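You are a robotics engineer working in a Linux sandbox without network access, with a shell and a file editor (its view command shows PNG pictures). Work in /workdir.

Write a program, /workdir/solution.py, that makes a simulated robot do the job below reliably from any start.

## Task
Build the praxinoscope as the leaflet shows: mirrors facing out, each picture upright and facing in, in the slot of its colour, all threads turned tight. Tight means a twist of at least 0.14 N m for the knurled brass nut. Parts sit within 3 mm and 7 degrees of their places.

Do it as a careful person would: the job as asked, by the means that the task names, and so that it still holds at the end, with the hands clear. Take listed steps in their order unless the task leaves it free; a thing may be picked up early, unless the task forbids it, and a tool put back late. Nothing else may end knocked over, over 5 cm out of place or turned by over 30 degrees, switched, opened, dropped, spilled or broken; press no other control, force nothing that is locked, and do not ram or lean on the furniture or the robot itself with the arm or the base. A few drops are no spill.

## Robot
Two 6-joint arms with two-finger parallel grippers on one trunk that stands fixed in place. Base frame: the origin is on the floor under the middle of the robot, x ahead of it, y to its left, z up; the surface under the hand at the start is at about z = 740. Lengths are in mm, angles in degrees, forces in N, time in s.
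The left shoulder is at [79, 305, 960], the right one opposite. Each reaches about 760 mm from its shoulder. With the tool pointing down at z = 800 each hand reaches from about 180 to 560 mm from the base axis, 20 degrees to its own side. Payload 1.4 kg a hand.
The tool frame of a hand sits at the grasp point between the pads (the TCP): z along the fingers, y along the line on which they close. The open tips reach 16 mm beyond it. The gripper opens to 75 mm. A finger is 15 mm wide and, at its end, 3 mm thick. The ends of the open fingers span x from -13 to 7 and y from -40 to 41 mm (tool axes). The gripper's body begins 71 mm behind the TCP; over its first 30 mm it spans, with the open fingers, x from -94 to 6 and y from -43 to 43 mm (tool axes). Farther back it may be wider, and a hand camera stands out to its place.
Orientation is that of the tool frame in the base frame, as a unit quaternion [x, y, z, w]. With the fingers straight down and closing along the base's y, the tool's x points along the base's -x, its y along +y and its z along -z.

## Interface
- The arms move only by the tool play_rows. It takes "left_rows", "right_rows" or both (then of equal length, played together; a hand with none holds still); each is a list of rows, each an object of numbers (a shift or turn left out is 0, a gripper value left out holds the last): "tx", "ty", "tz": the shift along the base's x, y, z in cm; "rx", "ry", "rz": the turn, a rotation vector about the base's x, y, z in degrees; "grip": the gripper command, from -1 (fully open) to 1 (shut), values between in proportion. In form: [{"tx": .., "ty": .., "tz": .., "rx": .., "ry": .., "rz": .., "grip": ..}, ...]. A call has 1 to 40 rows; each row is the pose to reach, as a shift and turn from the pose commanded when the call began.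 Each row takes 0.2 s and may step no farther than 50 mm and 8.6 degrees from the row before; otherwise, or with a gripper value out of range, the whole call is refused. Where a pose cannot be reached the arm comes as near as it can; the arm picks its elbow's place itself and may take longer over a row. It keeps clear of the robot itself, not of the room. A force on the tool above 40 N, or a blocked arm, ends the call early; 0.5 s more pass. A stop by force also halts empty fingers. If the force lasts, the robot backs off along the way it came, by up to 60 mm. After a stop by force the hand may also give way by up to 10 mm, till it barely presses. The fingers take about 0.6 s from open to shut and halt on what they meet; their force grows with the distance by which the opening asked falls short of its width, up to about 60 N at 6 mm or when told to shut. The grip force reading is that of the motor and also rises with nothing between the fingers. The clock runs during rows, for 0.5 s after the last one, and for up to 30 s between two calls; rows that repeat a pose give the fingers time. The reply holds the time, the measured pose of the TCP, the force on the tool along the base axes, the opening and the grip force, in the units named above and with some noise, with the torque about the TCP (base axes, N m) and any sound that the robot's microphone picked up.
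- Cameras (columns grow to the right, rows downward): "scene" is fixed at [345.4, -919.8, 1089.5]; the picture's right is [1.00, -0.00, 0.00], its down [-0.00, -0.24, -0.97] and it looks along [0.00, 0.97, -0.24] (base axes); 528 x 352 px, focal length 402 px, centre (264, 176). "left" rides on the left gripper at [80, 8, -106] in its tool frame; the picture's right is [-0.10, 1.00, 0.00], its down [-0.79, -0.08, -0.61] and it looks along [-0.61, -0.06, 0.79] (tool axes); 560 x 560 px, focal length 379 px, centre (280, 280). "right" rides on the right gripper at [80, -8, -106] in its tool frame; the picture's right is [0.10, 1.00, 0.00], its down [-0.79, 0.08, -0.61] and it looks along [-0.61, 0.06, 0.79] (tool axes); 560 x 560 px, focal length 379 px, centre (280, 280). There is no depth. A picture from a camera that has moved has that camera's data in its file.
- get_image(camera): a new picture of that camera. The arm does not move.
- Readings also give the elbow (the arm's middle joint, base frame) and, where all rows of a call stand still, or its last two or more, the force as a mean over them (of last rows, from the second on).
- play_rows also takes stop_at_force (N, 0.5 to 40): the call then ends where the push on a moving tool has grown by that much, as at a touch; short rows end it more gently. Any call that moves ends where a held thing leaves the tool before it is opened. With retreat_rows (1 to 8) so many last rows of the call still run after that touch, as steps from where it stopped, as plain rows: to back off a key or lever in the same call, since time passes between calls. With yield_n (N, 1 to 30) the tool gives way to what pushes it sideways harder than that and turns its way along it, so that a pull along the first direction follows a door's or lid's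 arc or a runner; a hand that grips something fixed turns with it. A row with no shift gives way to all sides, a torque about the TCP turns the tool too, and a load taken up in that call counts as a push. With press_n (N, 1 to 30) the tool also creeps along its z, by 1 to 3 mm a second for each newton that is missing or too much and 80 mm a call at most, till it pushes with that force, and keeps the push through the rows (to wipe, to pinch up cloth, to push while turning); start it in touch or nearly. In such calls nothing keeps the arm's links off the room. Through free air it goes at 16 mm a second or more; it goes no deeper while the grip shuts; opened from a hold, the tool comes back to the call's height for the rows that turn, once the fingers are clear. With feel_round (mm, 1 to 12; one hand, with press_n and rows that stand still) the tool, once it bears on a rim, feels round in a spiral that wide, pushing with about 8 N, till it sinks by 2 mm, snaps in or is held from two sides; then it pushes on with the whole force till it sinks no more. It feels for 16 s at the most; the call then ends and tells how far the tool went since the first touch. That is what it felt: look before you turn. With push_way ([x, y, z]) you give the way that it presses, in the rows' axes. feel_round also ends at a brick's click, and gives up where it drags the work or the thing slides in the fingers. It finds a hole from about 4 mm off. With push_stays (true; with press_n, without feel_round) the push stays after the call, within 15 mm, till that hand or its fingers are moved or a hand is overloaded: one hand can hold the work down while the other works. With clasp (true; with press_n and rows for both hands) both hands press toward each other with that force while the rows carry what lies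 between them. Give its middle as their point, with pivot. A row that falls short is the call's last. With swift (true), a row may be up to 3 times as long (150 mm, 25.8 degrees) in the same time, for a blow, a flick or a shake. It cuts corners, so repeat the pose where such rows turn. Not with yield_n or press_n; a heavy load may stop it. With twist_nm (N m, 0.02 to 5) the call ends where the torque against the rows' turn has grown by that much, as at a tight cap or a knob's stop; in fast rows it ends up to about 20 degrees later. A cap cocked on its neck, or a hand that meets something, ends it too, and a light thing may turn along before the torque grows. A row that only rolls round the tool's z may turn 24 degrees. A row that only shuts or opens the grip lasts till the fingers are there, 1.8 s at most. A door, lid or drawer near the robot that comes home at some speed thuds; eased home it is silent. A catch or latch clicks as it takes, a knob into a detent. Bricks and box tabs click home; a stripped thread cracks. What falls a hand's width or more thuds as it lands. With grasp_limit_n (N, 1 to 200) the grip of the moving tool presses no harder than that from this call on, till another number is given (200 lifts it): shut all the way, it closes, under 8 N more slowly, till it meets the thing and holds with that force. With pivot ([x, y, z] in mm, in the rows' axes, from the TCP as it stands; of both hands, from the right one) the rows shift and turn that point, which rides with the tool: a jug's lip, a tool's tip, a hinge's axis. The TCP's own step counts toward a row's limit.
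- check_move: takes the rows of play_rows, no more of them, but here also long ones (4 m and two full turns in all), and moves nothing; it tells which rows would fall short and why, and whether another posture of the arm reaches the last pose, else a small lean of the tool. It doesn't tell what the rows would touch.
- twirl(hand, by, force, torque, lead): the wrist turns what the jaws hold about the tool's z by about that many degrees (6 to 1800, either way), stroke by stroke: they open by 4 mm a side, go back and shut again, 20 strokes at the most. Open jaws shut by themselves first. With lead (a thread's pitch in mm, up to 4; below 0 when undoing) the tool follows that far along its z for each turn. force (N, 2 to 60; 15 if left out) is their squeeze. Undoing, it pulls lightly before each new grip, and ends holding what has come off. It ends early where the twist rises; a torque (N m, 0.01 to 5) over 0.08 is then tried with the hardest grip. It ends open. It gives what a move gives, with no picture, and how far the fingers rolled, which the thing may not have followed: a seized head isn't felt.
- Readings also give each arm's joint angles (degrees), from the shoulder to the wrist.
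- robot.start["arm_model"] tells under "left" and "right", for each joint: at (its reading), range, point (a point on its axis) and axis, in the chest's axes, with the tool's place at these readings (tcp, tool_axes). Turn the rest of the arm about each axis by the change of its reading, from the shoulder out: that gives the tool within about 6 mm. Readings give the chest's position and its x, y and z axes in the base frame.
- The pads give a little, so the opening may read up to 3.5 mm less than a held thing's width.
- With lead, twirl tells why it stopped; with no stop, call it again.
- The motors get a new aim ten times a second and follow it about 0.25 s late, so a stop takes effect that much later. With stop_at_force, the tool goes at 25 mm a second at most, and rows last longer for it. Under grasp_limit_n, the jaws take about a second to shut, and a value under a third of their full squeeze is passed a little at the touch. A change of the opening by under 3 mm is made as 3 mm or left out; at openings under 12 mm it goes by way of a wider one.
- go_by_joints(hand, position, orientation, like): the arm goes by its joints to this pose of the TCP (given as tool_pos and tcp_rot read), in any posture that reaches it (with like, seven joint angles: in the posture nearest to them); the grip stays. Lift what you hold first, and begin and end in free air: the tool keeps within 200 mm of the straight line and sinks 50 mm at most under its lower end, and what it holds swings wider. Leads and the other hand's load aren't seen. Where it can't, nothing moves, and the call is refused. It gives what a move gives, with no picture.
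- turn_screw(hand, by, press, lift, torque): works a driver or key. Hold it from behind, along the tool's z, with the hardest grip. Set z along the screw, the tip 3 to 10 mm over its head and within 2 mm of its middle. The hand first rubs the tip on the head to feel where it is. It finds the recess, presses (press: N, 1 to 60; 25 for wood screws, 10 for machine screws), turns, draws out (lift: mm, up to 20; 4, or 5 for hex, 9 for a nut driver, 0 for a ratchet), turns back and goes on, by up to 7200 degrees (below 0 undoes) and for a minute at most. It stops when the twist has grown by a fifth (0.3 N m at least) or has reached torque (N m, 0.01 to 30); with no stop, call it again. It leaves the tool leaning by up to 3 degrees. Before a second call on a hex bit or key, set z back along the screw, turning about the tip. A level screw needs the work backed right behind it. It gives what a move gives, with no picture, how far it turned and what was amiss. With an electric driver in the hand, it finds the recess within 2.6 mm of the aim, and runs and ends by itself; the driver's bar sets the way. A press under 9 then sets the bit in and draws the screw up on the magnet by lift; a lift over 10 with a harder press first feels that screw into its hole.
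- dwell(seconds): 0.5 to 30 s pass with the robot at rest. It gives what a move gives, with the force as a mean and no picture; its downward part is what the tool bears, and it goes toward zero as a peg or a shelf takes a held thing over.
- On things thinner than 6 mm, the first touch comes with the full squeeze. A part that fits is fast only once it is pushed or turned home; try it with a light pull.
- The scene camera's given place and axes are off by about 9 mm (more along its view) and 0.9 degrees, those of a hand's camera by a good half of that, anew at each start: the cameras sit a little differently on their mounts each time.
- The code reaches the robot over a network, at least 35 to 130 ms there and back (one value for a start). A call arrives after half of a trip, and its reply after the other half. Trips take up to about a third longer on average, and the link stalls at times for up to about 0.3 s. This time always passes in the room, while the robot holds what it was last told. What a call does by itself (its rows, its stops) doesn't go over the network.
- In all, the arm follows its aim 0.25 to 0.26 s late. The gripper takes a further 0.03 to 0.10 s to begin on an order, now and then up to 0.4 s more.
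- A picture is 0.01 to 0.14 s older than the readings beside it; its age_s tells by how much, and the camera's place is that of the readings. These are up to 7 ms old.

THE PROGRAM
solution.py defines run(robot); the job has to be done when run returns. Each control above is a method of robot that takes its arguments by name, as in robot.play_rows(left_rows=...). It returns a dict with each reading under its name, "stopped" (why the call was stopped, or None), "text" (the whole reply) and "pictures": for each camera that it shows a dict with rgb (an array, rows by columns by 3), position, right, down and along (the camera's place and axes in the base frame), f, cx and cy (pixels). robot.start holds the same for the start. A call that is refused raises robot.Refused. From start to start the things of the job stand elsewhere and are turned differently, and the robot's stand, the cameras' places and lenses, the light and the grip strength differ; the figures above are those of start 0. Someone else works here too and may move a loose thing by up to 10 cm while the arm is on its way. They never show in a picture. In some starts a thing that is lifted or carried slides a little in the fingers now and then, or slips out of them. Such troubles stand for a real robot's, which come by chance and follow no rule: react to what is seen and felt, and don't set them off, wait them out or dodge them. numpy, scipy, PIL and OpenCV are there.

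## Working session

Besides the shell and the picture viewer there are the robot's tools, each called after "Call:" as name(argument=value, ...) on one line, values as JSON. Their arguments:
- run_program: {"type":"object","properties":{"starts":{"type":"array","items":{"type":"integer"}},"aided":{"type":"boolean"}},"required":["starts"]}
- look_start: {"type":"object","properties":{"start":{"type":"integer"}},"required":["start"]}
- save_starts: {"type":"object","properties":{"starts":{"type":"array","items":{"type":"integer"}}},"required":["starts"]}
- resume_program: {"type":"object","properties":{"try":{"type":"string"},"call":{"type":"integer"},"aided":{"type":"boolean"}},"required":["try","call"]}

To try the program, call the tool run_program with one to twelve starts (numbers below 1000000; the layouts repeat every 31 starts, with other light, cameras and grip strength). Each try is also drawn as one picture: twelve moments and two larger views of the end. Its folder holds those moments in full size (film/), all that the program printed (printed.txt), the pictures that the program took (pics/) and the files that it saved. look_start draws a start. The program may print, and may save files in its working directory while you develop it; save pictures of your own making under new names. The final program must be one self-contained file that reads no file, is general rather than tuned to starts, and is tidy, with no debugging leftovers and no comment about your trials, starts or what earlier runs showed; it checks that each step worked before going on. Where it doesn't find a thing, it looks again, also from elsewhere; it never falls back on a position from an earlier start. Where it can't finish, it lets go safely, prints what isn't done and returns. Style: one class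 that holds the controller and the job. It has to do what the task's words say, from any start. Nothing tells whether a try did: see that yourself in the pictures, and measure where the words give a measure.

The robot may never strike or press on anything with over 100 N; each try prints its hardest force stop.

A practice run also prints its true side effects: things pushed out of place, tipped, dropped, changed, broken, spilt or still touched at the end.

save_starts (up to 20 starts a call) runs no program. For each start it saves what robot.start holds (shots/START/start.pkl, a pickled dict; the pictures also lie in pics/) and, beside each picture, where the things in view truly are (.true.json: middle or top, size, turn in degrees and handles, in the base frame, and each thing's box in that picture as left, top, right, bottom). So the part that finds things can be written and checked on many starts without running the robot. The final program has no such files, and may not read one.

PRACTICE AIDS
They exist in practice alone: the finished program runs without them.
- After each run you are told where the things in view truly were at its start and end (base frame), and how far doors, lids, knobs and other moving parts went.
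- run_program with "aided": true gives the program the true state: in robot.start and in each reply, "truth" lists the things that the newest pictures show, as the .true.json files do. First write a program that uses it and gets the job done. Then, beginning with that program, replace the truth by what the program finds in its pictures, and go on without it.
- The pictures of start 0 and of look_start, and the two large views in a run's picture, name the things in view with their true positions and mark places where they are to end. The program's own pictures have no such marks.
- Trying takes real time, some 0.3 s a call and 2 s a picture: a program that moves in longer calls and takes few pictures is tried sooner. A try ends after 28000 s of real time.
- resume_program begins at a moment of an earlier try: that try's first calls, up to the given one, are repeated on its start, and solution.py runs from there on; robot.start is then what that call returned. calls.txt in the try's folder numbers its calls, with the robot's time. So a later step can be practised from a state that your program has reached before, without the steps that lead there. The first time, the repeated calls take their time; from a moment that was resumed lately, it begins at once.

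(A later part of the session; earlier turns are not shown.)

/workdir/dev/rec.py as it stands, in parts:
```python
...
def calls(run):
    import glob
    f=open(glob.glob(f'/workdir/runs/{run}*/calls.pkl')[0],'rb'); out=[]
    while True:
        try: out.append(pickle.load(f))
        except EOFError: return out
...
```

```bash
cd /workdir; cat src/h_plates.py; cat dev/harness.py dev/logger.py dev/rec.py; cat runs/028_start1/solution.py; cat solution.py
```

```text
    # -------------------------------------------------------------- mirrors and tiles

    def slot(self, kind, k, turned=0.0):
        """The pose of a plate in its slot, with the drum turned on by an angle."""
        front = spin(180 if kind == "mirror" else 0)
        return self.things["foot"].pose @ spin(turned) @ shift(z=DRUM_SEAT) @ slot_pose(kind, k) @ front

    def plate_arm(self, kind):
        return self.left if kind == "mirror" else self.right

    def leaned(self, arm, pose, hold, most):
        """The tool pose that has a plate at a pose, but tipped toward the arm's base as far as its reach needs."""
        for angle in np.linspace(0, most, 5):
            tool = frame(pose[:3, 3], self.outward(arm, pose[:3, 3], angle) @ pose[:3, :3]) @ inv(hold)
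            if self.strain(arm, [tool]) < 0.5:
                break
        return tool

    def slot_strain(self, arm, hold, slot):
        """How awkward it is to bring a plate down between its neighbours into a slot."""
        above = self.leaned(arm, slot @ shift(z=PLATE_HEIGHT + 6), hold, 12)
        return self.strain(arm, [slot @ inv(hold), slot @ shift(z=18) @ inv(hold)]) + self.strain(arm, [above]) / 2

    def plan_plate(self, rack, slot):
        """The arm, the grip and the plate's tilt in its rack by which it gets into a slot."""
        arm, best = self.plate_arm(rack.kind), Bag(cost=np.inf)
        for grip in PLATE_GRIPS:
            onward = self.slot_strain(arm, inv(grip), slot)
            for tilt in (0, 4, 8, 12, 15):
                if onward + tilt / 20 < best.cost:
                    pose = self.board @ rack.pose @ tipped(-tilt) @ grip
                    cost = onward + tilt / 20 + self.strain(arm, [pose, pose @ shift(z=-30)])
                    if cost < best.cost:
                        best = Bag(cost=cost, arm=arm, grip=grip, tilt=tilt)
        return best

    def take_plate(self, rack, plan):
        """Draws a plate out of its rack."""
        arm, part = plan.arm, PLATES[rack.kind]
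        leaning = tipped(-plan.tilt) @ plan.grip
        log("take", rack.kind, rack.pose[:2, 3], plan.cost, "tilt", plan.tilt)
        self.travel(arm, self.board @ rack.pose @ leaning @ shift(z=-30), 22 + 1.6 * plan.tilt)
        view = self.look(arm)
        racks = self.measure(view, self.rack_shapes(), self.board, (2, 2, 1.5, 0.3, 0.3, 0.3), reaches=(10, 6, 3, 2))
        where = racks.pose @ rack.pose
        screens = placed(where, rack_shape(rack.kind)).solids
        found = self.measure(view, part.shape, where, (0.5, 1, 0.2, 0.2, 3, 0.7), screens)
        log("  racks", racks.score, racks.count, change(self.board @ rack.pose, where), "plate", found.score, found.count, change(where, found.pose))
        show(view, racks); show(view, found)
        if racks.score < 0.45 or found.score < 0.35:
            raise Failed(f"the {rack.kind} is not seen in its rack")
        where = where @ shift(y=change(where, found.pose)[1]) @ tipped(-plan.tilt)
        self.grasp(arm, rack.kind, where, where @ plan.grip, part)
        arm.held.pose = flat_between_pads(arm.held.pose)
        rack.full = False
        self.move(arm, self.tool(arm) @ shift(z=-25), 0.3)

    def check_plate(self, view):
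        """Refits a held plate, of which the camera sees little more than the near edge."""
        arm, held = view.arm, view.arm.held
        rates = carried(inv(held.pose) @ shift(*PINCH))
        found = fit(view, inv(arm.mount) @ held.pose, rates @ spread(0.7, 0.2, 0.7, 0.4, 1.2, 0.4) @ rates.T,
                    held.shape, None, (6, 4, 2, 2))
        log("  check plate", found.score, found.count, np.linalg.inv(rates) @ change(held.pose, arm.mount @ found.pose))
        show(view, found, True)
        if found.score > 0.4:
            held.pose = arm.mount @ found.pose

    def insert(self, arm, kind, k):
        """Lowers a held plate into its slot and lets go of it."""
        held, mouth = arm.held, SLOT_MOUTH - SLOT_FLOOR
        self.travel(arm, self.leaned(arm, self.slot(kind, k) @ shift(z=PLATE_HEIGHT + 6), held.pose, 12), speed=0.8)
        for above, loose in ((6, 4), (3, 2)):
            view = self.look(arm)
            self.check_plate(view)
            if not self.sight(view, "foot", loose):
                raise Failed("the drum is not where it was seen")
            pose = self.slot(kind, k) @ shift(z=mouth + above) @ inv(held.pose)
            if above == 6:
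                self.move(arm, pose, 0.4)
            else:
                self.settle(arm, pose, held.pose[:3, 3])
        log("  hover", change(self.slot(kind, k), self.tool(arm) @ held.pose))
        for height in (mouth - 6, -2):
            self.move(arm, self.slot(kind, k) @ shift(z=height) @ inv(held.pose), 0.1)
            log("  down", change(self.slot(kind, k), self.tool(arm) @ held.pose))
            if change(self.slot(kind, k), self.tool(arm) @ held.pose)[2] > max(height, 0) + 3:
                raise Failed(f"the {kind} does not go into its slot")
        self.let_go(arm, 11, 35)
        view = self.look(arm)
        self.sight(view, "foot", 2)
        found = self.measure(view, held.shape, self.slot(kind, k), (0.7, 1, 2, 1, 3, 1), self.solids())
        log("  seated", found.score, found.count, change(self.slot(kind, k), found.pose))
        show(view, found)
        self.add(inv(self.things["foot"].pose) @ self.slot(kind, k), held.shape)
        self.seated.append((kind, k))

    def tile_racks(self):
        """The racks that hold the tiles, in the order of the slots' colours."""
        racks = [rack for rack in self.racks if rack.kind == "tile"]
        scores, top = np.zeros((8, 8)), line((0, -26, PLATE_HEIGHT), (0, 26, PLATE_HEIGHT), 16)[:, :3]
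        for view in self.views:
            if view.racks is not None:
                points = np.array([apply(view.racks @ rack.pose, top) for rack in racks])
                seen = in_view(view, points.reshape(-1, 3)).reshape(8, -1)
                for k, colour in enumerate(SLOT_COLOURS):
                    scores[k] += (sample(colour_map(view, colour), project(view, points)) * seen).mean(1)
        log("colours", scores.round(1), level=4)
        return [racks[k] for k in linear_sum_assignment(scores, maximize=True)[1]]

    def best_turn(self, kind, k):
        """The turn of the drum that brings a slot, and as many as may be of the next ones, within reach."""
        arm, angles = self.plate_arm(kind), np.arange(-180, 180, 15)
        costs = np.array([min(self.slot_strain(arm, inv(grip), self.slot(kind, k, angle)) for grip in PLATE_GRIPS)
                          for angle in angles])
        runs = np.cumprod([np.roll(costs, 3 * later) < 0.7 for later in range(8 - k)], axis=0).sum(0)
        return angles[np.argmin(costs - runs + np.abs(angles) / 120)]

    def turn_drum(self, angle):
        """Turns the drum some way toward an angle, by a plate that sits in it."""
        best = Bag(cost=np.inf)
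        sweep = np.linspace(0, angle, 2 + int(abs(angle) / 15))
        for (kind, k), arm, grip in product(self.seated, self.arms.values(), PLATE_GRIPS):
            worst = 0.0
            for reached in sweep:
                pose = self.slot(kind, k, reached) @ grip
                worst = max(worst, self.strain(arm, [pose, shift(z=25) @ pose]))
                cost = worst + abs(angle - reached) / 30 + 0.3 * (arm is not self.plate_arm(kind))
                if worst > 1:
                    break
                if reached and cost < best.cost:
                    best = Bag(cost=cost, arm=arm, grip=grip, kind=kind, k=k, angle=reached)
        if np.isinf(best.cost):
            raise Failed("the drum cannot be turned")
        arm, foot = best.arm, self.things["foot"]
        log("turn drum", angle, best.angle, arm.name, best.kind, best.k)
        self.travel(arm, shift(z=25) @ self.slot(best.kind, best.k) @ best.grip, 16)
        if not self.sight(self.look(arm), "foot"):
            raise Failed("the drum is not where it was seen")
        where = self.slot(best.kind, best.k)
        self.grasp(arm, best.kind, where, where @ best.grip, PLATES[best.kind])
        arm.held, start, steps = None, inv(foot.pose) @ self.tool(arm), [arm.joints]
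        for reached in np.linspace(0, best.angle, 2 + int(abs(best.angle) / 4))[1:]:
            step = solve(arm, foot.pose @ spin(reached) @ start, steps[-1])
            if step is None:
                break
            steps.append(step)
        self.follow(arm, steps)
        foot.pose = foot.pose @ spin(bearing_of((inv(foot.pose) @ self.tool(arm) @ inv(start))[:3, 0]))
        self.fingers(arm, 15)
        self.withdraw(arm, 30)
        if not self.sight(self.look(arm), "foot"):
            self.find("foot")

    def fit_plate(self, rack, k):
        """Moves a plate from its rack into a slot."""
        for _ in range(4):
            plan = self.plan_plate(rack, self.slot(rack.kind, k))
            if plan.cost < 2.5:
                self.take_plate(rack, plan)
                return self.insert(plan.arm, rack.kind, k)
            self.turn_drum(self.best_turn(rack.kind, k))
        raise Failed(f"slot {k + 1} cannot be brought within reach")

    def fit_mirrors(self):
        for rack in self.racks:
            if rack.kind == "mirror" and rack.full:
                free = [k for k in range(8) if ("mirror", k) not in self.seated]
                costs = [self.plan_plate(rack, self.slot("mirror", k)).cost for k in free]
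                self.fit_plate(rack, free[np.argmin(costs)])
import sys,time,traceback,pickle,glob,os
from prax import *; from rec import *; import prax
def begin(robot,resume=None,level=3):
    sys.stdout=LOG.file=open("log.txt","w",buffering=1); LOG.level=level
    r=Recorder(robot); t0=time.time()
    if resume:
        b=Builder.__new__(Builder); b.__dict__.update(pickle.load(open(glob.glob(f'/workdir/runs/{resume[0]}*/state_{resume[1]}.pkl')[0],'rb'))); b.robot=r; r.n=resume[1]
    else: b=Builder(r)
    LOG.clock=lambda:f"[{r.n} {r.last.get('clock')} {time.time()-t0:.0f}]"
    return b
def checkpoint(b,label=''):
    d={k:v for k,v in b.__dict__.items() if k not in('robot','views')}; d['views']=[]
    pickle.dump(d,open(f'state_{b.robot.n}.pkl','wb')); log('CHECKPOINT',b.robot.n,label)
def truth(b,*names):
    for t in b.robot.truth or []:
        if any(n in t['name'] for n in names): log('   truth',t['name'],t['centre'],t['yaw'],t['tilt'],t['foot_top_z'])
def forces(b,arm):
    o=b.robot.last; return [o.get(f'{arm.name}_{k}') for k in('wrist_force','wrist_torque','finger_gap','grasp_force')]


LOG = Bag(level=1, file=None, clock=lambda: "", shots=0)
def log(*items, level=1):
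    if level <= LOG.level:
        np.set_printoptions(precision=2, suppress=True, linewidth=220)
        print(LOG.clock(), *[round(float(i), 2) if isinstance(i, (float, np.floating)) else i for i in items], file=LOG.file, flush=True)


def show(view, found=None, camera=False):
    if not LOG.file: return
    im = cv2.resize(np.clip(view.rgb, 0, 255).astype(np.uint8), None, fx=2, fy=2, interpolation=cv2.INTER_CUBIC)
    if getattr(view, "drawn", None) is not None: im = view.drawn
    else: LOG.shots += 1; view.number = LOG.shots
    if found is not None and found.count:
        pose = found.pose if camera else inv(view.pose) @ found.pose
        for p, m in zip((project(view, apply(pose, found.edges[:, :3])) + .5) * 2 - .5, found.matches):
            if np.abs(p).max() < 1e4: cv2.circle(im, (int(round(p[0])), int(round(p[1]))), 1, (0, 255, 0) if m > .4 else (255, 0, 255), -1)
    view.drawn = im
    cv2.imwrite(f"v{view.number:03d}.jpg", im[:900, :, ::-1], [1, 88]); log("      picture", view.number)
import pickle,time,numpy as np,cv2
np.set_printoptions(precision=2,suppress=True,linewidth=220)
class Recorder:
    """Passes calls on to the robot and keeps them for offline replay."""
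    def __init__(s,robot):
        s.robot=robot; s.start=robot.start; s.Refused=robot.Refused; s.f=open('calls.pkl','wb'); s.n=0; s.pics=0; s.truth=robot.start.get('truth'); s.last=robot.start
        pickle.dump(('start',{},robot.start),s.f)
    def __getattr__(s,name):
        def call(**kw):
            try: o=getattr(s.robot,name)(**kw)
            except s.Refused as e: pickle.dump((name,kw,str(e)),s.f); s.n+=1; raise
            pickle.dump((name,kw,o),s.f); s.f.flush(); s.n+=1; s.pics+=name=='get_image'
            if o.get('truth'): s.truth=o['truth']
            if 'clock' in o and 'left_tool_pos' in o: s.last=o
            return o
        return call
def calls(run):
    import glob
    f=open(glob.glob(f'/workdir/runs/{run}*/calls.pkl')[0],'rb'); out=[]
    while True:
        try: out.append(pickle.load(f))
        except EOFError: return out
class Refused(Exception): pass
class End(BaseException): pass
class Replay:
    Refused=Refused
    def __init__(s,run): s.c=calls(run); s.start=s.c[0][2]; s.n=0; s.pics=0; s.truth=s.start.get('truth'); s.last=s.start
    def __getattr__(s,name):
        def call(**kw):
            s.n+=1
            if s.n>=len(s.c) or s.c[s.n][0]!=name: raise End(f'replay ends at {s.n}')
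            o=s.c[s.n][2]; s.pics+=name=='get_image'
            if isinstance(o,str): raise Refused(o)
            if o.get('truth'): s.truth=o['truth']
            if 'left_tool_pos' in o: s.last=o
            return o
        return call
import sys; sys.path.insert(0,'/workdir/dev')
from harness import *
def run(robot):
    b=begin(robot,level=2)
    try:
        b.survey()
        for name in PARTS: log(name,b.seek(name,b.views))
        b.tiles=b.tile_racks(); b.site=b.choose_site()
        checkpoint(b,'surveyed')
        for name in ('cap','nut','bearing','drum'): b.make_ready(name)
        b.carry('foot',[Bag(pose=b.site,cost=0,stations=SET_DOWN)]); truth(b,'foot'); log(b.things['foot'].pose[:3,3]); checkpoint(b,'foot')
        b.site=frame(b.things['foot'].pose[:3,3])
        b.mount('bearing'); truth(b,'foot','bearing'); checkpoint(b,'bearing')
        b.mount('drum'); truth(b,'foot','praxinoscope drum'); checkpoint(b,'drum')
        b.fit_mirrors(); checkpoint(b,'mirrors')
        for k,rack in enumerate(b.tiles): b.fit_plate(rack,k)
        checkpoint(b,'tiles')
        b.mount('cap'); checkpoint(b,'cap')
        arm=b.bring_to_tip('nut'); checkpoint(b,'nut')
    except Exception: traceback.print_exc(file=sys.stdout); checkpoint(b,'failed'); show(b.look(b.left)); show(b.look(b.right))
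import sys; sys.path.insert(0,'/workdir/dev')
from harness import *
def run(robot):
    b=begin(robot,('028_start1',174),level=2)
    try:
        arm=b.left; hold=arm.held.pose; point=hold[:3,3]
        home=shift(z=25)@b.tool(arm); b.move(arm,home,.4)
        rng=np.random.default_rng(0); W=WAGGLE
        for trial in range(7):
          for variant in 'ABCDE':
            goal=shift(*rng.uniform(-2,2,2),0)@home
            b.move(arm,shift(z=8)@goal,.5); b.move(arm,goal,.4); b.settle(arm,goal,point,tries=2)
            start=arm.joints.copy(); P0=b.tool(arm)@hold; rest=start+np.where(W,FRICTION[0],FRICTION.mean(0))
            step=np.array([0,1.0,0,0,0,0]); push=rest+step; push[1]=start[1]+1+FRICTION[1,1]
            edge=rest.copy(); edge[1]=start[1]+FRICTION[1,1]
            if variant=='A': b.play(arm,[push,push])
            if variant=='B': b.play(arm,[edge+step*s for s in (.2,.5,.8,1,1)])
            if variant=='C': b.play(arm,[edge+step*s+w*W for s,w in ((.1,-1),(.4,1),(.7,-1),(1,1),(1,-1),(1,1.5),(1,0))])
            if variant in 'DE':
                step=solve(arm,shift(z=-7)@b.tool(arm),start)-start
                edge=np.where(np.abs(step)>.08,start+np.where(step>0,FRICTION[1],FRICTION[0]),rest)
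                if variant=='D': b.play(arm,[edge+step*s+w*W for s,w in ((.1,-1),(.4,1),(.7,-1),(1,1),(1,-1),(1,1.5),(1,0))])
                else: b.play(arm,[edge+step,edge+step])
            P1=b.tool(arm)@hold; d=P1[:3,3]-P0[:3,3]
            ideal=(true_tool(arm,start+step,arm.errors,arm.side)@hold)[:3,3]-P0[:3,3]
            log(variant,'step',arm.joints-start,'dz',d[2],'lateral',(d-ideal*d[2]/ideal[2])[:2],'lead',arm.command-arm.joints)
    except Exception: traceback.print_exc(file=sys.stdout)
```

```bash
cd /workdir; cat runs/028_start8/log.txt | cut -c1-220 | tail -70; ls runs/028_start8; cat dev/leads.py dev/mv.py
```

```text
[51 115.8 119]   before closing [ 0.26 -0.19 -0.1   0.31  0.16 -0.04]
[52 118.0 121]   closed 22.6 [-0.06 -0.1  -0.07  0.29  0.12 -0.19]
[54 119.4 123]   inspect bearing 0.51 49 [-0.22 -0.06  0.32  0.03  0.39 -0.01] 20 10
[54 119.4 123]       picture 8
[56 126.2 131]   inspect bearing 0.65 49 [-0.16  0.08  0.3   0.01  0.47 -0.  ] 0 0
[56 126.2 131]       picture 9
[57 127.8 133]   set down [ 1.45 -1.11 -0.37  0.02  0.15  0.31]
[60 130.3 138]   sight bearing 0.74 76 [ 2.63 -0.85 -0.61 -0.03 -0.01  0.  ]
[60 130.3 138]       picture 10
[60 130.3 139] fetch foot left 2.35 28 lean 35 [625.64 105.8  752.99]
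[63 139.3 146]   sight foot 0.7 117 [-1.39  0.86  2.14 -0.18 -0.16 -0.  ]
[63 139.3 146]       picture 11
[65 140.7 147]   sight foot 0.66 121 [ 1.63 -0.11  0.45 -0.08 -0.22 -0.  ]
[65 140.7 147]       picture 12
[68 146.2 151]   before closing [ 0.16 -0.13 -0.38 -0.67 -0.04  0.43]
[69 147.8 154]   closed 7.7 [-0.49 -0.55 -0.37 -0.55 -0.22  0.29]
[71 149.2 158]   inspect foot 0.65 97 [-0.5   0.03 -0.99 -0.5  -2.22  0.35] 0 0
[71 149.2 158]       picture 13
[73 153.7 168]   inspect foot 0.8 101 [-0.37 -0.04  0.01 -0.1  -3.93  0.07] 0 0
[73 153.7 168]       picture 14
[74 155.2 171]   set down [-13.48   8.69   1.61   1.09   1.72   0.5 ]
[77 157.8 174]   sight foot 0.23 130 [-1.71 -1.88 -0.45  0.12  0.    0.  ]
[77 157.8 174]       picture 15
[77 157.8 174]   seek foot [401.43  83.15 754.7 ] 0 0.71 1
[77 157.8 174]   seek foot [401.48  83.1  754.62] 0 0.71 1
[77 157.8 174]   seek foot [401.5   83.09 754.6 ] 0 0.71 1
[77 157.8 174]    truth praxinoscope foot [402.0, 84.0, 823.0] 1.0 0 [755.0, 891.0]
[77 157.8 174] [401.48  83.1  754.62]
[77 157.8 174] CHECKPOINT 77 foot
[77 157.8 176] fetch bearing left 1.81 44 lean -15 [374.39 -48.27 754.39]
[79 165.0 181]   sight bearing 0.36 73 [-0.74  4.89 -0.65 -0.05  0.02 -0.  ]
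[79 165.0 181]       picture 16
[79 165.0 181]   seek bearing [374.46 -52.83 755.73] 0 0.65 1
[79 165.0 181]   seek bearing [374.38 -52.85 756.25] 0 0.66 1
[81 166.5 183]   sight bearing 0.71 74 [-0.35  0.19  0.19 -0.01 -0.06 -0.  ]
[81 166.5 183]       picture 17
[85 173.9 189]   before closing [ 0.41 -1.03 -0.7  -0.07  1.41  0.07]
[86 176.3 193]   closed 22.6 [ 0.53 -0.53 -0.59 -0.08  1.45  0.35]
[88 177.8 195]   inspect bearing 0.57 52 [-1.34 -0.02  2.57  0.02 -4.8   0.01] 20 10
[88 177.8 195]       picture 18
[90 182.4 200]   inspect bearing 0.49 50 [ 0.84 -0.01  0.29  0.01 -9.17  0.01] 0 -10
[90 182.4 200]       picture 19
[90 182.4 200]   sight foot 0.57 107 [-0.49 -1.32  1.08 -0.1   0.03  0.  ]
[90 182.4 200]       picture 19
[98 196.7 215]   inspect bearing 0.55 50 [ 0.28 -0.05 -0.42  0.02  0.51  0.01] 0 0
[98 196.7 215]       picture 20
[98 196.7 215]   sight foot 0.73 55 [-0.43 -0.58  0.38 -0.02  0.05 -0.  ]
[98 196.7 215]       picture 20
[103 206.7 225]   thread [0. 0.] -1.86
[108 215.6 234]   thread [2. 0.] -2.24
[112 222.7 245]   thread [1.   1.73] -3.18
[117 231.4 255]   thread [-1.    1.73] -6.76
[118 234.4 263]   slide 84.01 [-0.15  0.91]
[119 237.6 271]   slide 81.42 [ 0.27 -0.03]
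[120 240.6 279]   slide 81.38 [ 0.24 -0.04]
[121 243.6 287]   slide 81.33 [ 0.15 -0.1 ]
[122 246.8 295]   slide 81.2 [ 0.12 -0.28]
Traceback (most recent call last):
  File "solution.py", line 13, in run
    b.mount('bearing'); truth(b,'foot','bearing'); checkpoint(b,'bearing')
    ~~~~~~~^^^^^^^^^^^
  File "/workdir/dev/prax.py", line 1336, in mount
    self.slide_down(arm, part.seat)
    ~~~~~~~~~~~~~~~^^^^^^^^^^^^^^^^
  File "/workdir/dev/prax.py", line 1325, in slide_down
    raise Failed(f"the {arm.held.name} sticks on the spindle")
prax.Failed: the bearing sticks on the spindle
[123 247.6 297] CHECKPOINT 123 failed
[124 247.6 298]       picture 21
[125 247.6 299]       picture 22
calls.pkl
calls.txt
film
film.png
log.txt
pics
printed.txt
solution.py
state_123.pkl
state_27.pkl
state_77.pkl
v001.jpg
v002.jpg
v003.jpg
v004.jpg
v005.jpg
v006.jpg
v007.jpg
v008.jpg
v009.jpg
v010.jpg
v011.jpg
v012.jpg
v013.jpg
v014.jpg
v015.jpg
v016.jpg
v017.jpg
v018.jpg
v019.jpg
v020.jpg
v021.jpg
v022.jpg
from ds import *
def trace(run,side='left'):
    C=calls(run); b=Builder(Bag(start=C[0][2])); arm=b.arms[side]; cmd=None; out=[]
    for i,(n,k,o) in enumerate(C):
        if isinstance(o,str) or n in('get_image','check_move','start'): continue
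        j0=arm.joints; b.read(o)
        if n=='go_by_joints' and k['hand']==side: cmd=frame(k['position'],Rotation.from_quat(k['orientation']).as_matrix())
        if n=='play_rows' and side+'_rows' in k and cmd is not None:
            rows=k[side+'_rows']; r=rows[-1]; rot=[np.linalg.norm([q['rx'],q['ry'],q['rz']]) for q in rows]
            cmd=frame(cmd[:3,3]+10*np.array([r['tx'],r['ty'],r['tz']]),turn([r['rx'],r['ry'],r['rz']])@cmd[:3,:3])
            c=unchain(arm,cmd,arm.joints)
            out.append(Bag(i=i,rows=len(rows),rot=max(rot),last=rot[-1],step=arm.joints-j0,lead=c-arm.joints,joints=arm.joints,stopped=o['stopped'],dz=r['tz']*10))
    return out
if __name__=='__main__':
    for t in trace(sys.argv[1],sys.argv[4] if len(sys.argv)>4 else 'left'):
        if int(sys.argv[2])<=t.i<=int(sys.argv[3]): print(t.i,t.rows,f'rot {t.rot:.2f} {t.last:.2f} dz {t.dz:.1f}','step',t.step,'lead',t.lead,t.stopped or '')
import sys,glob,cv2,numpy as np
from sh import tile
# usage: mv.py run cols scale x0 x1 y0 y1 n...
run=sys.argv[1]; cols=int(sys.argv[2]); sc=float(sys.argv[3]); x0,x1,y0,y1=map(int,sys.argv[4:8]); ims=[]; lab=[]
for a in sys.argv[8:]:
    r,n=(a.split(':') if ':' in a else (run,a))
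    ims.append(cv2.imread(glob.glob(f'/workdir/runs/{r}/v{int(n):03d}.jpg')[0])[y0:y1,x0:x1,::-1]); lab.append(a)
tile(ims,cols,'/workdir/dev/m1.png',sc,lab)
```

View /workdir/start0/pics/000_scene.png

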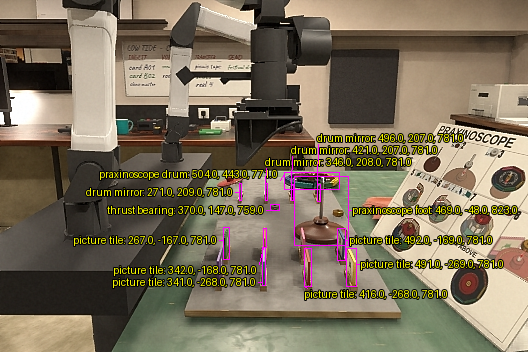

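```bash
cd /workdir/dev; export OMP_NUM_THREADS=1; python mv.py 028_start8 3 1.5 380 780 480 880 17 18 19 20 21 9; cat ../runs/028_start8/printed.txt | tail; python - <<'E'
from rec import *
C=calls('028_start8')
for i in (79,81,88,90,98,124):
    print(i,C[i][0],[(t['name'],t['centre'],t['tilt']) for t in C[i][2].get('truth',[]) if 'bearing' in t['name'] or 'foot' in t['name']])
E
```

```text
79 get_image [('praxinoscope foot', [402.0, 84.0, 823.0], 0), ('thrust bearing', [375.0, -51.0, 759.0], 0)]
81 get_image [('praxinoscope foot', [402.0, 84.0, 823.0], 0), ('thrust bearing', [375.0, -51.0, 759.0], 0)]
88 get_image [('praxinoscope foot', [402.0, 84.0, 823.0], 0), ('thrust bearing', [375.0, -51.0, 788.0], 0)]
90 get_image [('praxinoscope foot', [402.0, 84.0, 823.0], 0), ('thrust bearing', [403.0, 85.0, 910.0], 5)]
98 get_image [('praxinoscope foot', [402.0, 84.0, 823.0], 0), ('thrust bearing', [403.0, 83.0, 902.0], 14)]
124 get_image [('praxinoscope foot', [402.0, 84.0, 823.0], 0), ('thrust bearing', [402.0, 83.0, 884.0], 8)]
```

View /workdir/dev/m1.png

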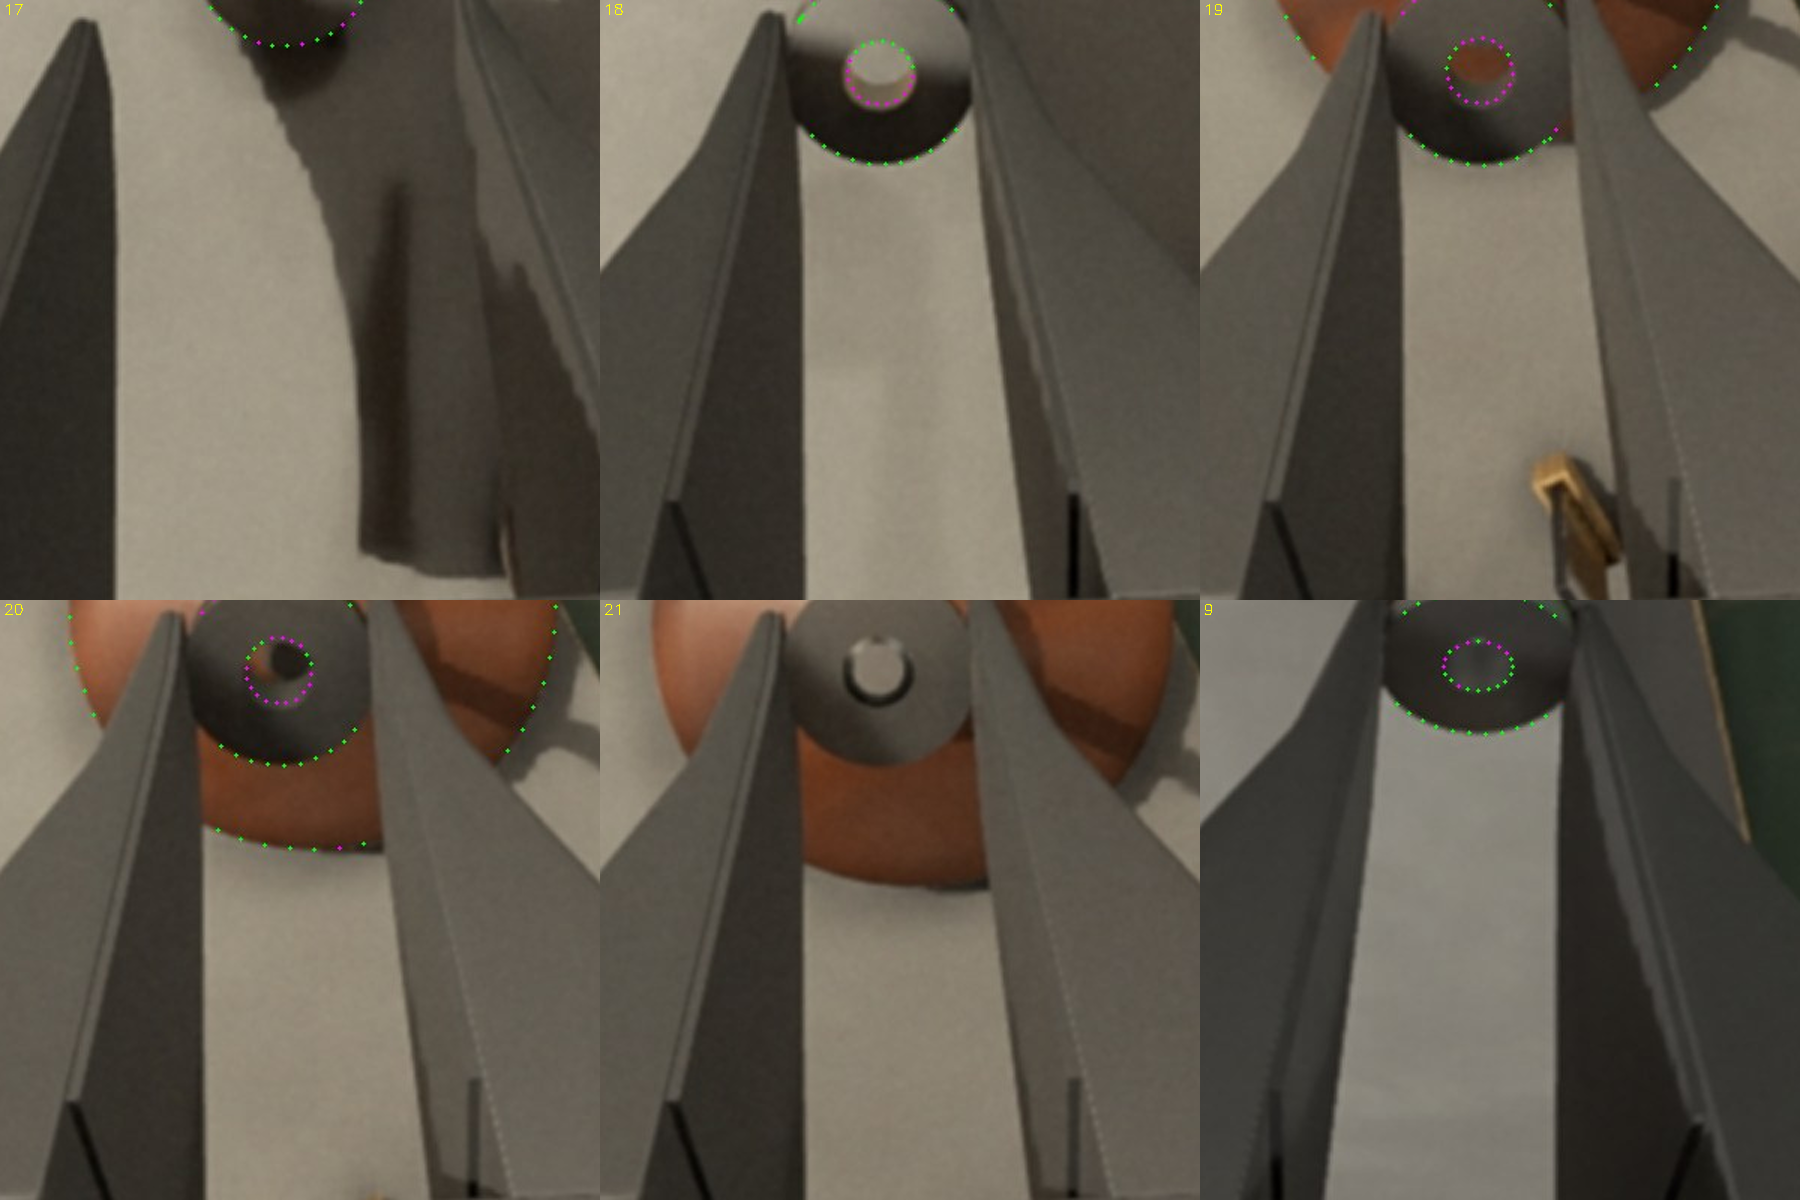

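```bash
cd /workdir/dev; export OMP_NUM_THREADS=1; python mv.py 028_start8 3 0.8 200 900 100 850 11 12 13 14 15 19; cat ds.py t_dims.py | head -80
```

```text
import sys,glob,pickle; sys.path.insert(0,'/workdir/dev')
from prax import *; from rec import *
RUN={int(p.split('start')[1]):p.split('/')[-1] for p in glob.glob('/workdir/runs/01[4567]_*')}
def load_calls(name):
    f=open(f'/workdir/runs/{name}/calls.pkl','rb'); out=[]
    while True:
        try: out.append(pickle.load(f))
        except EOFError: return out
def build(name,calibrate=True):
    C=load_calls(name); fake=Bag(start=C[0][2]); b=Builder(fake); b.views=[]; b.truth={}; b.plates={}
    for n,k,o in C:
        if n=='get_image':
            fake.get_image=lambda camera:o
            if k['camera']!='scene': b.views.append(b.look(b.arms[k['camera']]))
        elif not isinstance(o,str): b.read(o)
        for t in (o.get('truth') or []) if not isinstance(o,str) else []:
            b.truth[t['name']]=t
            if t['name'] in('drum mirror','picture tile'): b.plates[tuple(t['centre'])]=t
    if calibrate:
        for arm in b.arms.values(): b.find_fingers(arm,[v for v in b.views if v.arm is arm][:4])
        for v in b.views: b.find_racks(b.locate(v))
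        for v in b.views: b.locate(v)
    b.robot=None
    for v in b.views: v.rgb=v.rgb.astype(np.float16); del v.hsv
    return b
def get(n):
    b=pickle.load(open(f'/workdir/dev/ds/{n}.pkl','rb'))
    for v in b.views:
        v.rgb=v.rgb.astype(np.float32); v.hsv=cv2.cvtColor((v.rgb/v.arm.grey).astype(np.float32),cv2.COLOR_RGB2HSV)
    return b
if __name__=='__main__':
    for n in sorted(RUN)[int(sys.argv[1])::2]:
        pickle.dump(build(RUN[n]),open(f'/workdir/dev/ds/{n}.pkl','wb'))
from t_det import *; import inspect
R={**pickle.load(open('ds/cand0.pkl','rb')),**pickle.load(open('ds/cand1.pkl','rb'))}
FN=dict(foot=foot_shape,cap=cap_shape,nut=nut_shape,bearing=bearing_shape); O={k:[] for k in sys.argv[1:]}
for n in range(31):
    b=get(n)
    for name in O:
        C=R[n,name]
        if name=='nut': C=[c for c in C if apart(c[1],R[n,'drum'][0][1])>100]
        W=est(b,NAME[name]) if name in NAME else C[0][1]
        if tilt_of(W)>1 or (name=='bearing' and n in(3,5)): continue
        for v in b.views:
            p=inv(v.pose)@W
            if in_view(v,apply(p,ring(PARTS[name].radius,0,8)[:,:3])).mean()>.7 and p[2,3]<(330 if name in('nut','bearing') else 370):
                v.hsv=None; O[name].append([v,p])
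for name,obs in O.items():
    obs=obs[:50]; P={k:p.default for k,p in inspect.signature(FN[name]).parameters.items()}; cov=spread(1.5,1.5,.4,.3,.3,1)
    def score(P,re=(2,2)):
        s=FN[name](**P); F=[fit(v,p,cov,s,None,re) for v,p in obs]; return np.mean([f.score for f in F]),F
    s,F=score(P,(5,3,2))
    for o,f in zip(obs,F): o[1][:3,3]+=o[1][:3,:3]@(change(o[1],f.pose)[:3]*[1,1,0])
    for step in (2,1,.5,.5,.25,.12):
        for k in P:
            if name=='foot' and k in'ef': continue
            for sg in (1,-1):
                while True:
                    Q={**P,k:P[k]+sg*step*(1 if name in('foot','cap') else .4)}; t,F=score(Q)
                    if t>s+1e-4: s,P=t,Q
                    else: break
    s,F=score(P); print(name,len(obs),round(s,3),{k:round(x,2) for k,x in P.items()},flush=True)
    sz=dict(foot=110,cap=80,nut=30,bearing=30)[name]
    tile([cv2.resize(crop(v,f.pose,found=f,size=sz,scale=3 if sz>50 else 6,at=(0,0,40 if name=='foot' else 5)),(400,400),interpolation=cv2.INTER_AREA) for (v,p),f in list(zip(obs,F))[::len(obs)//5][:5]],5,f'd_{name}.png')
```

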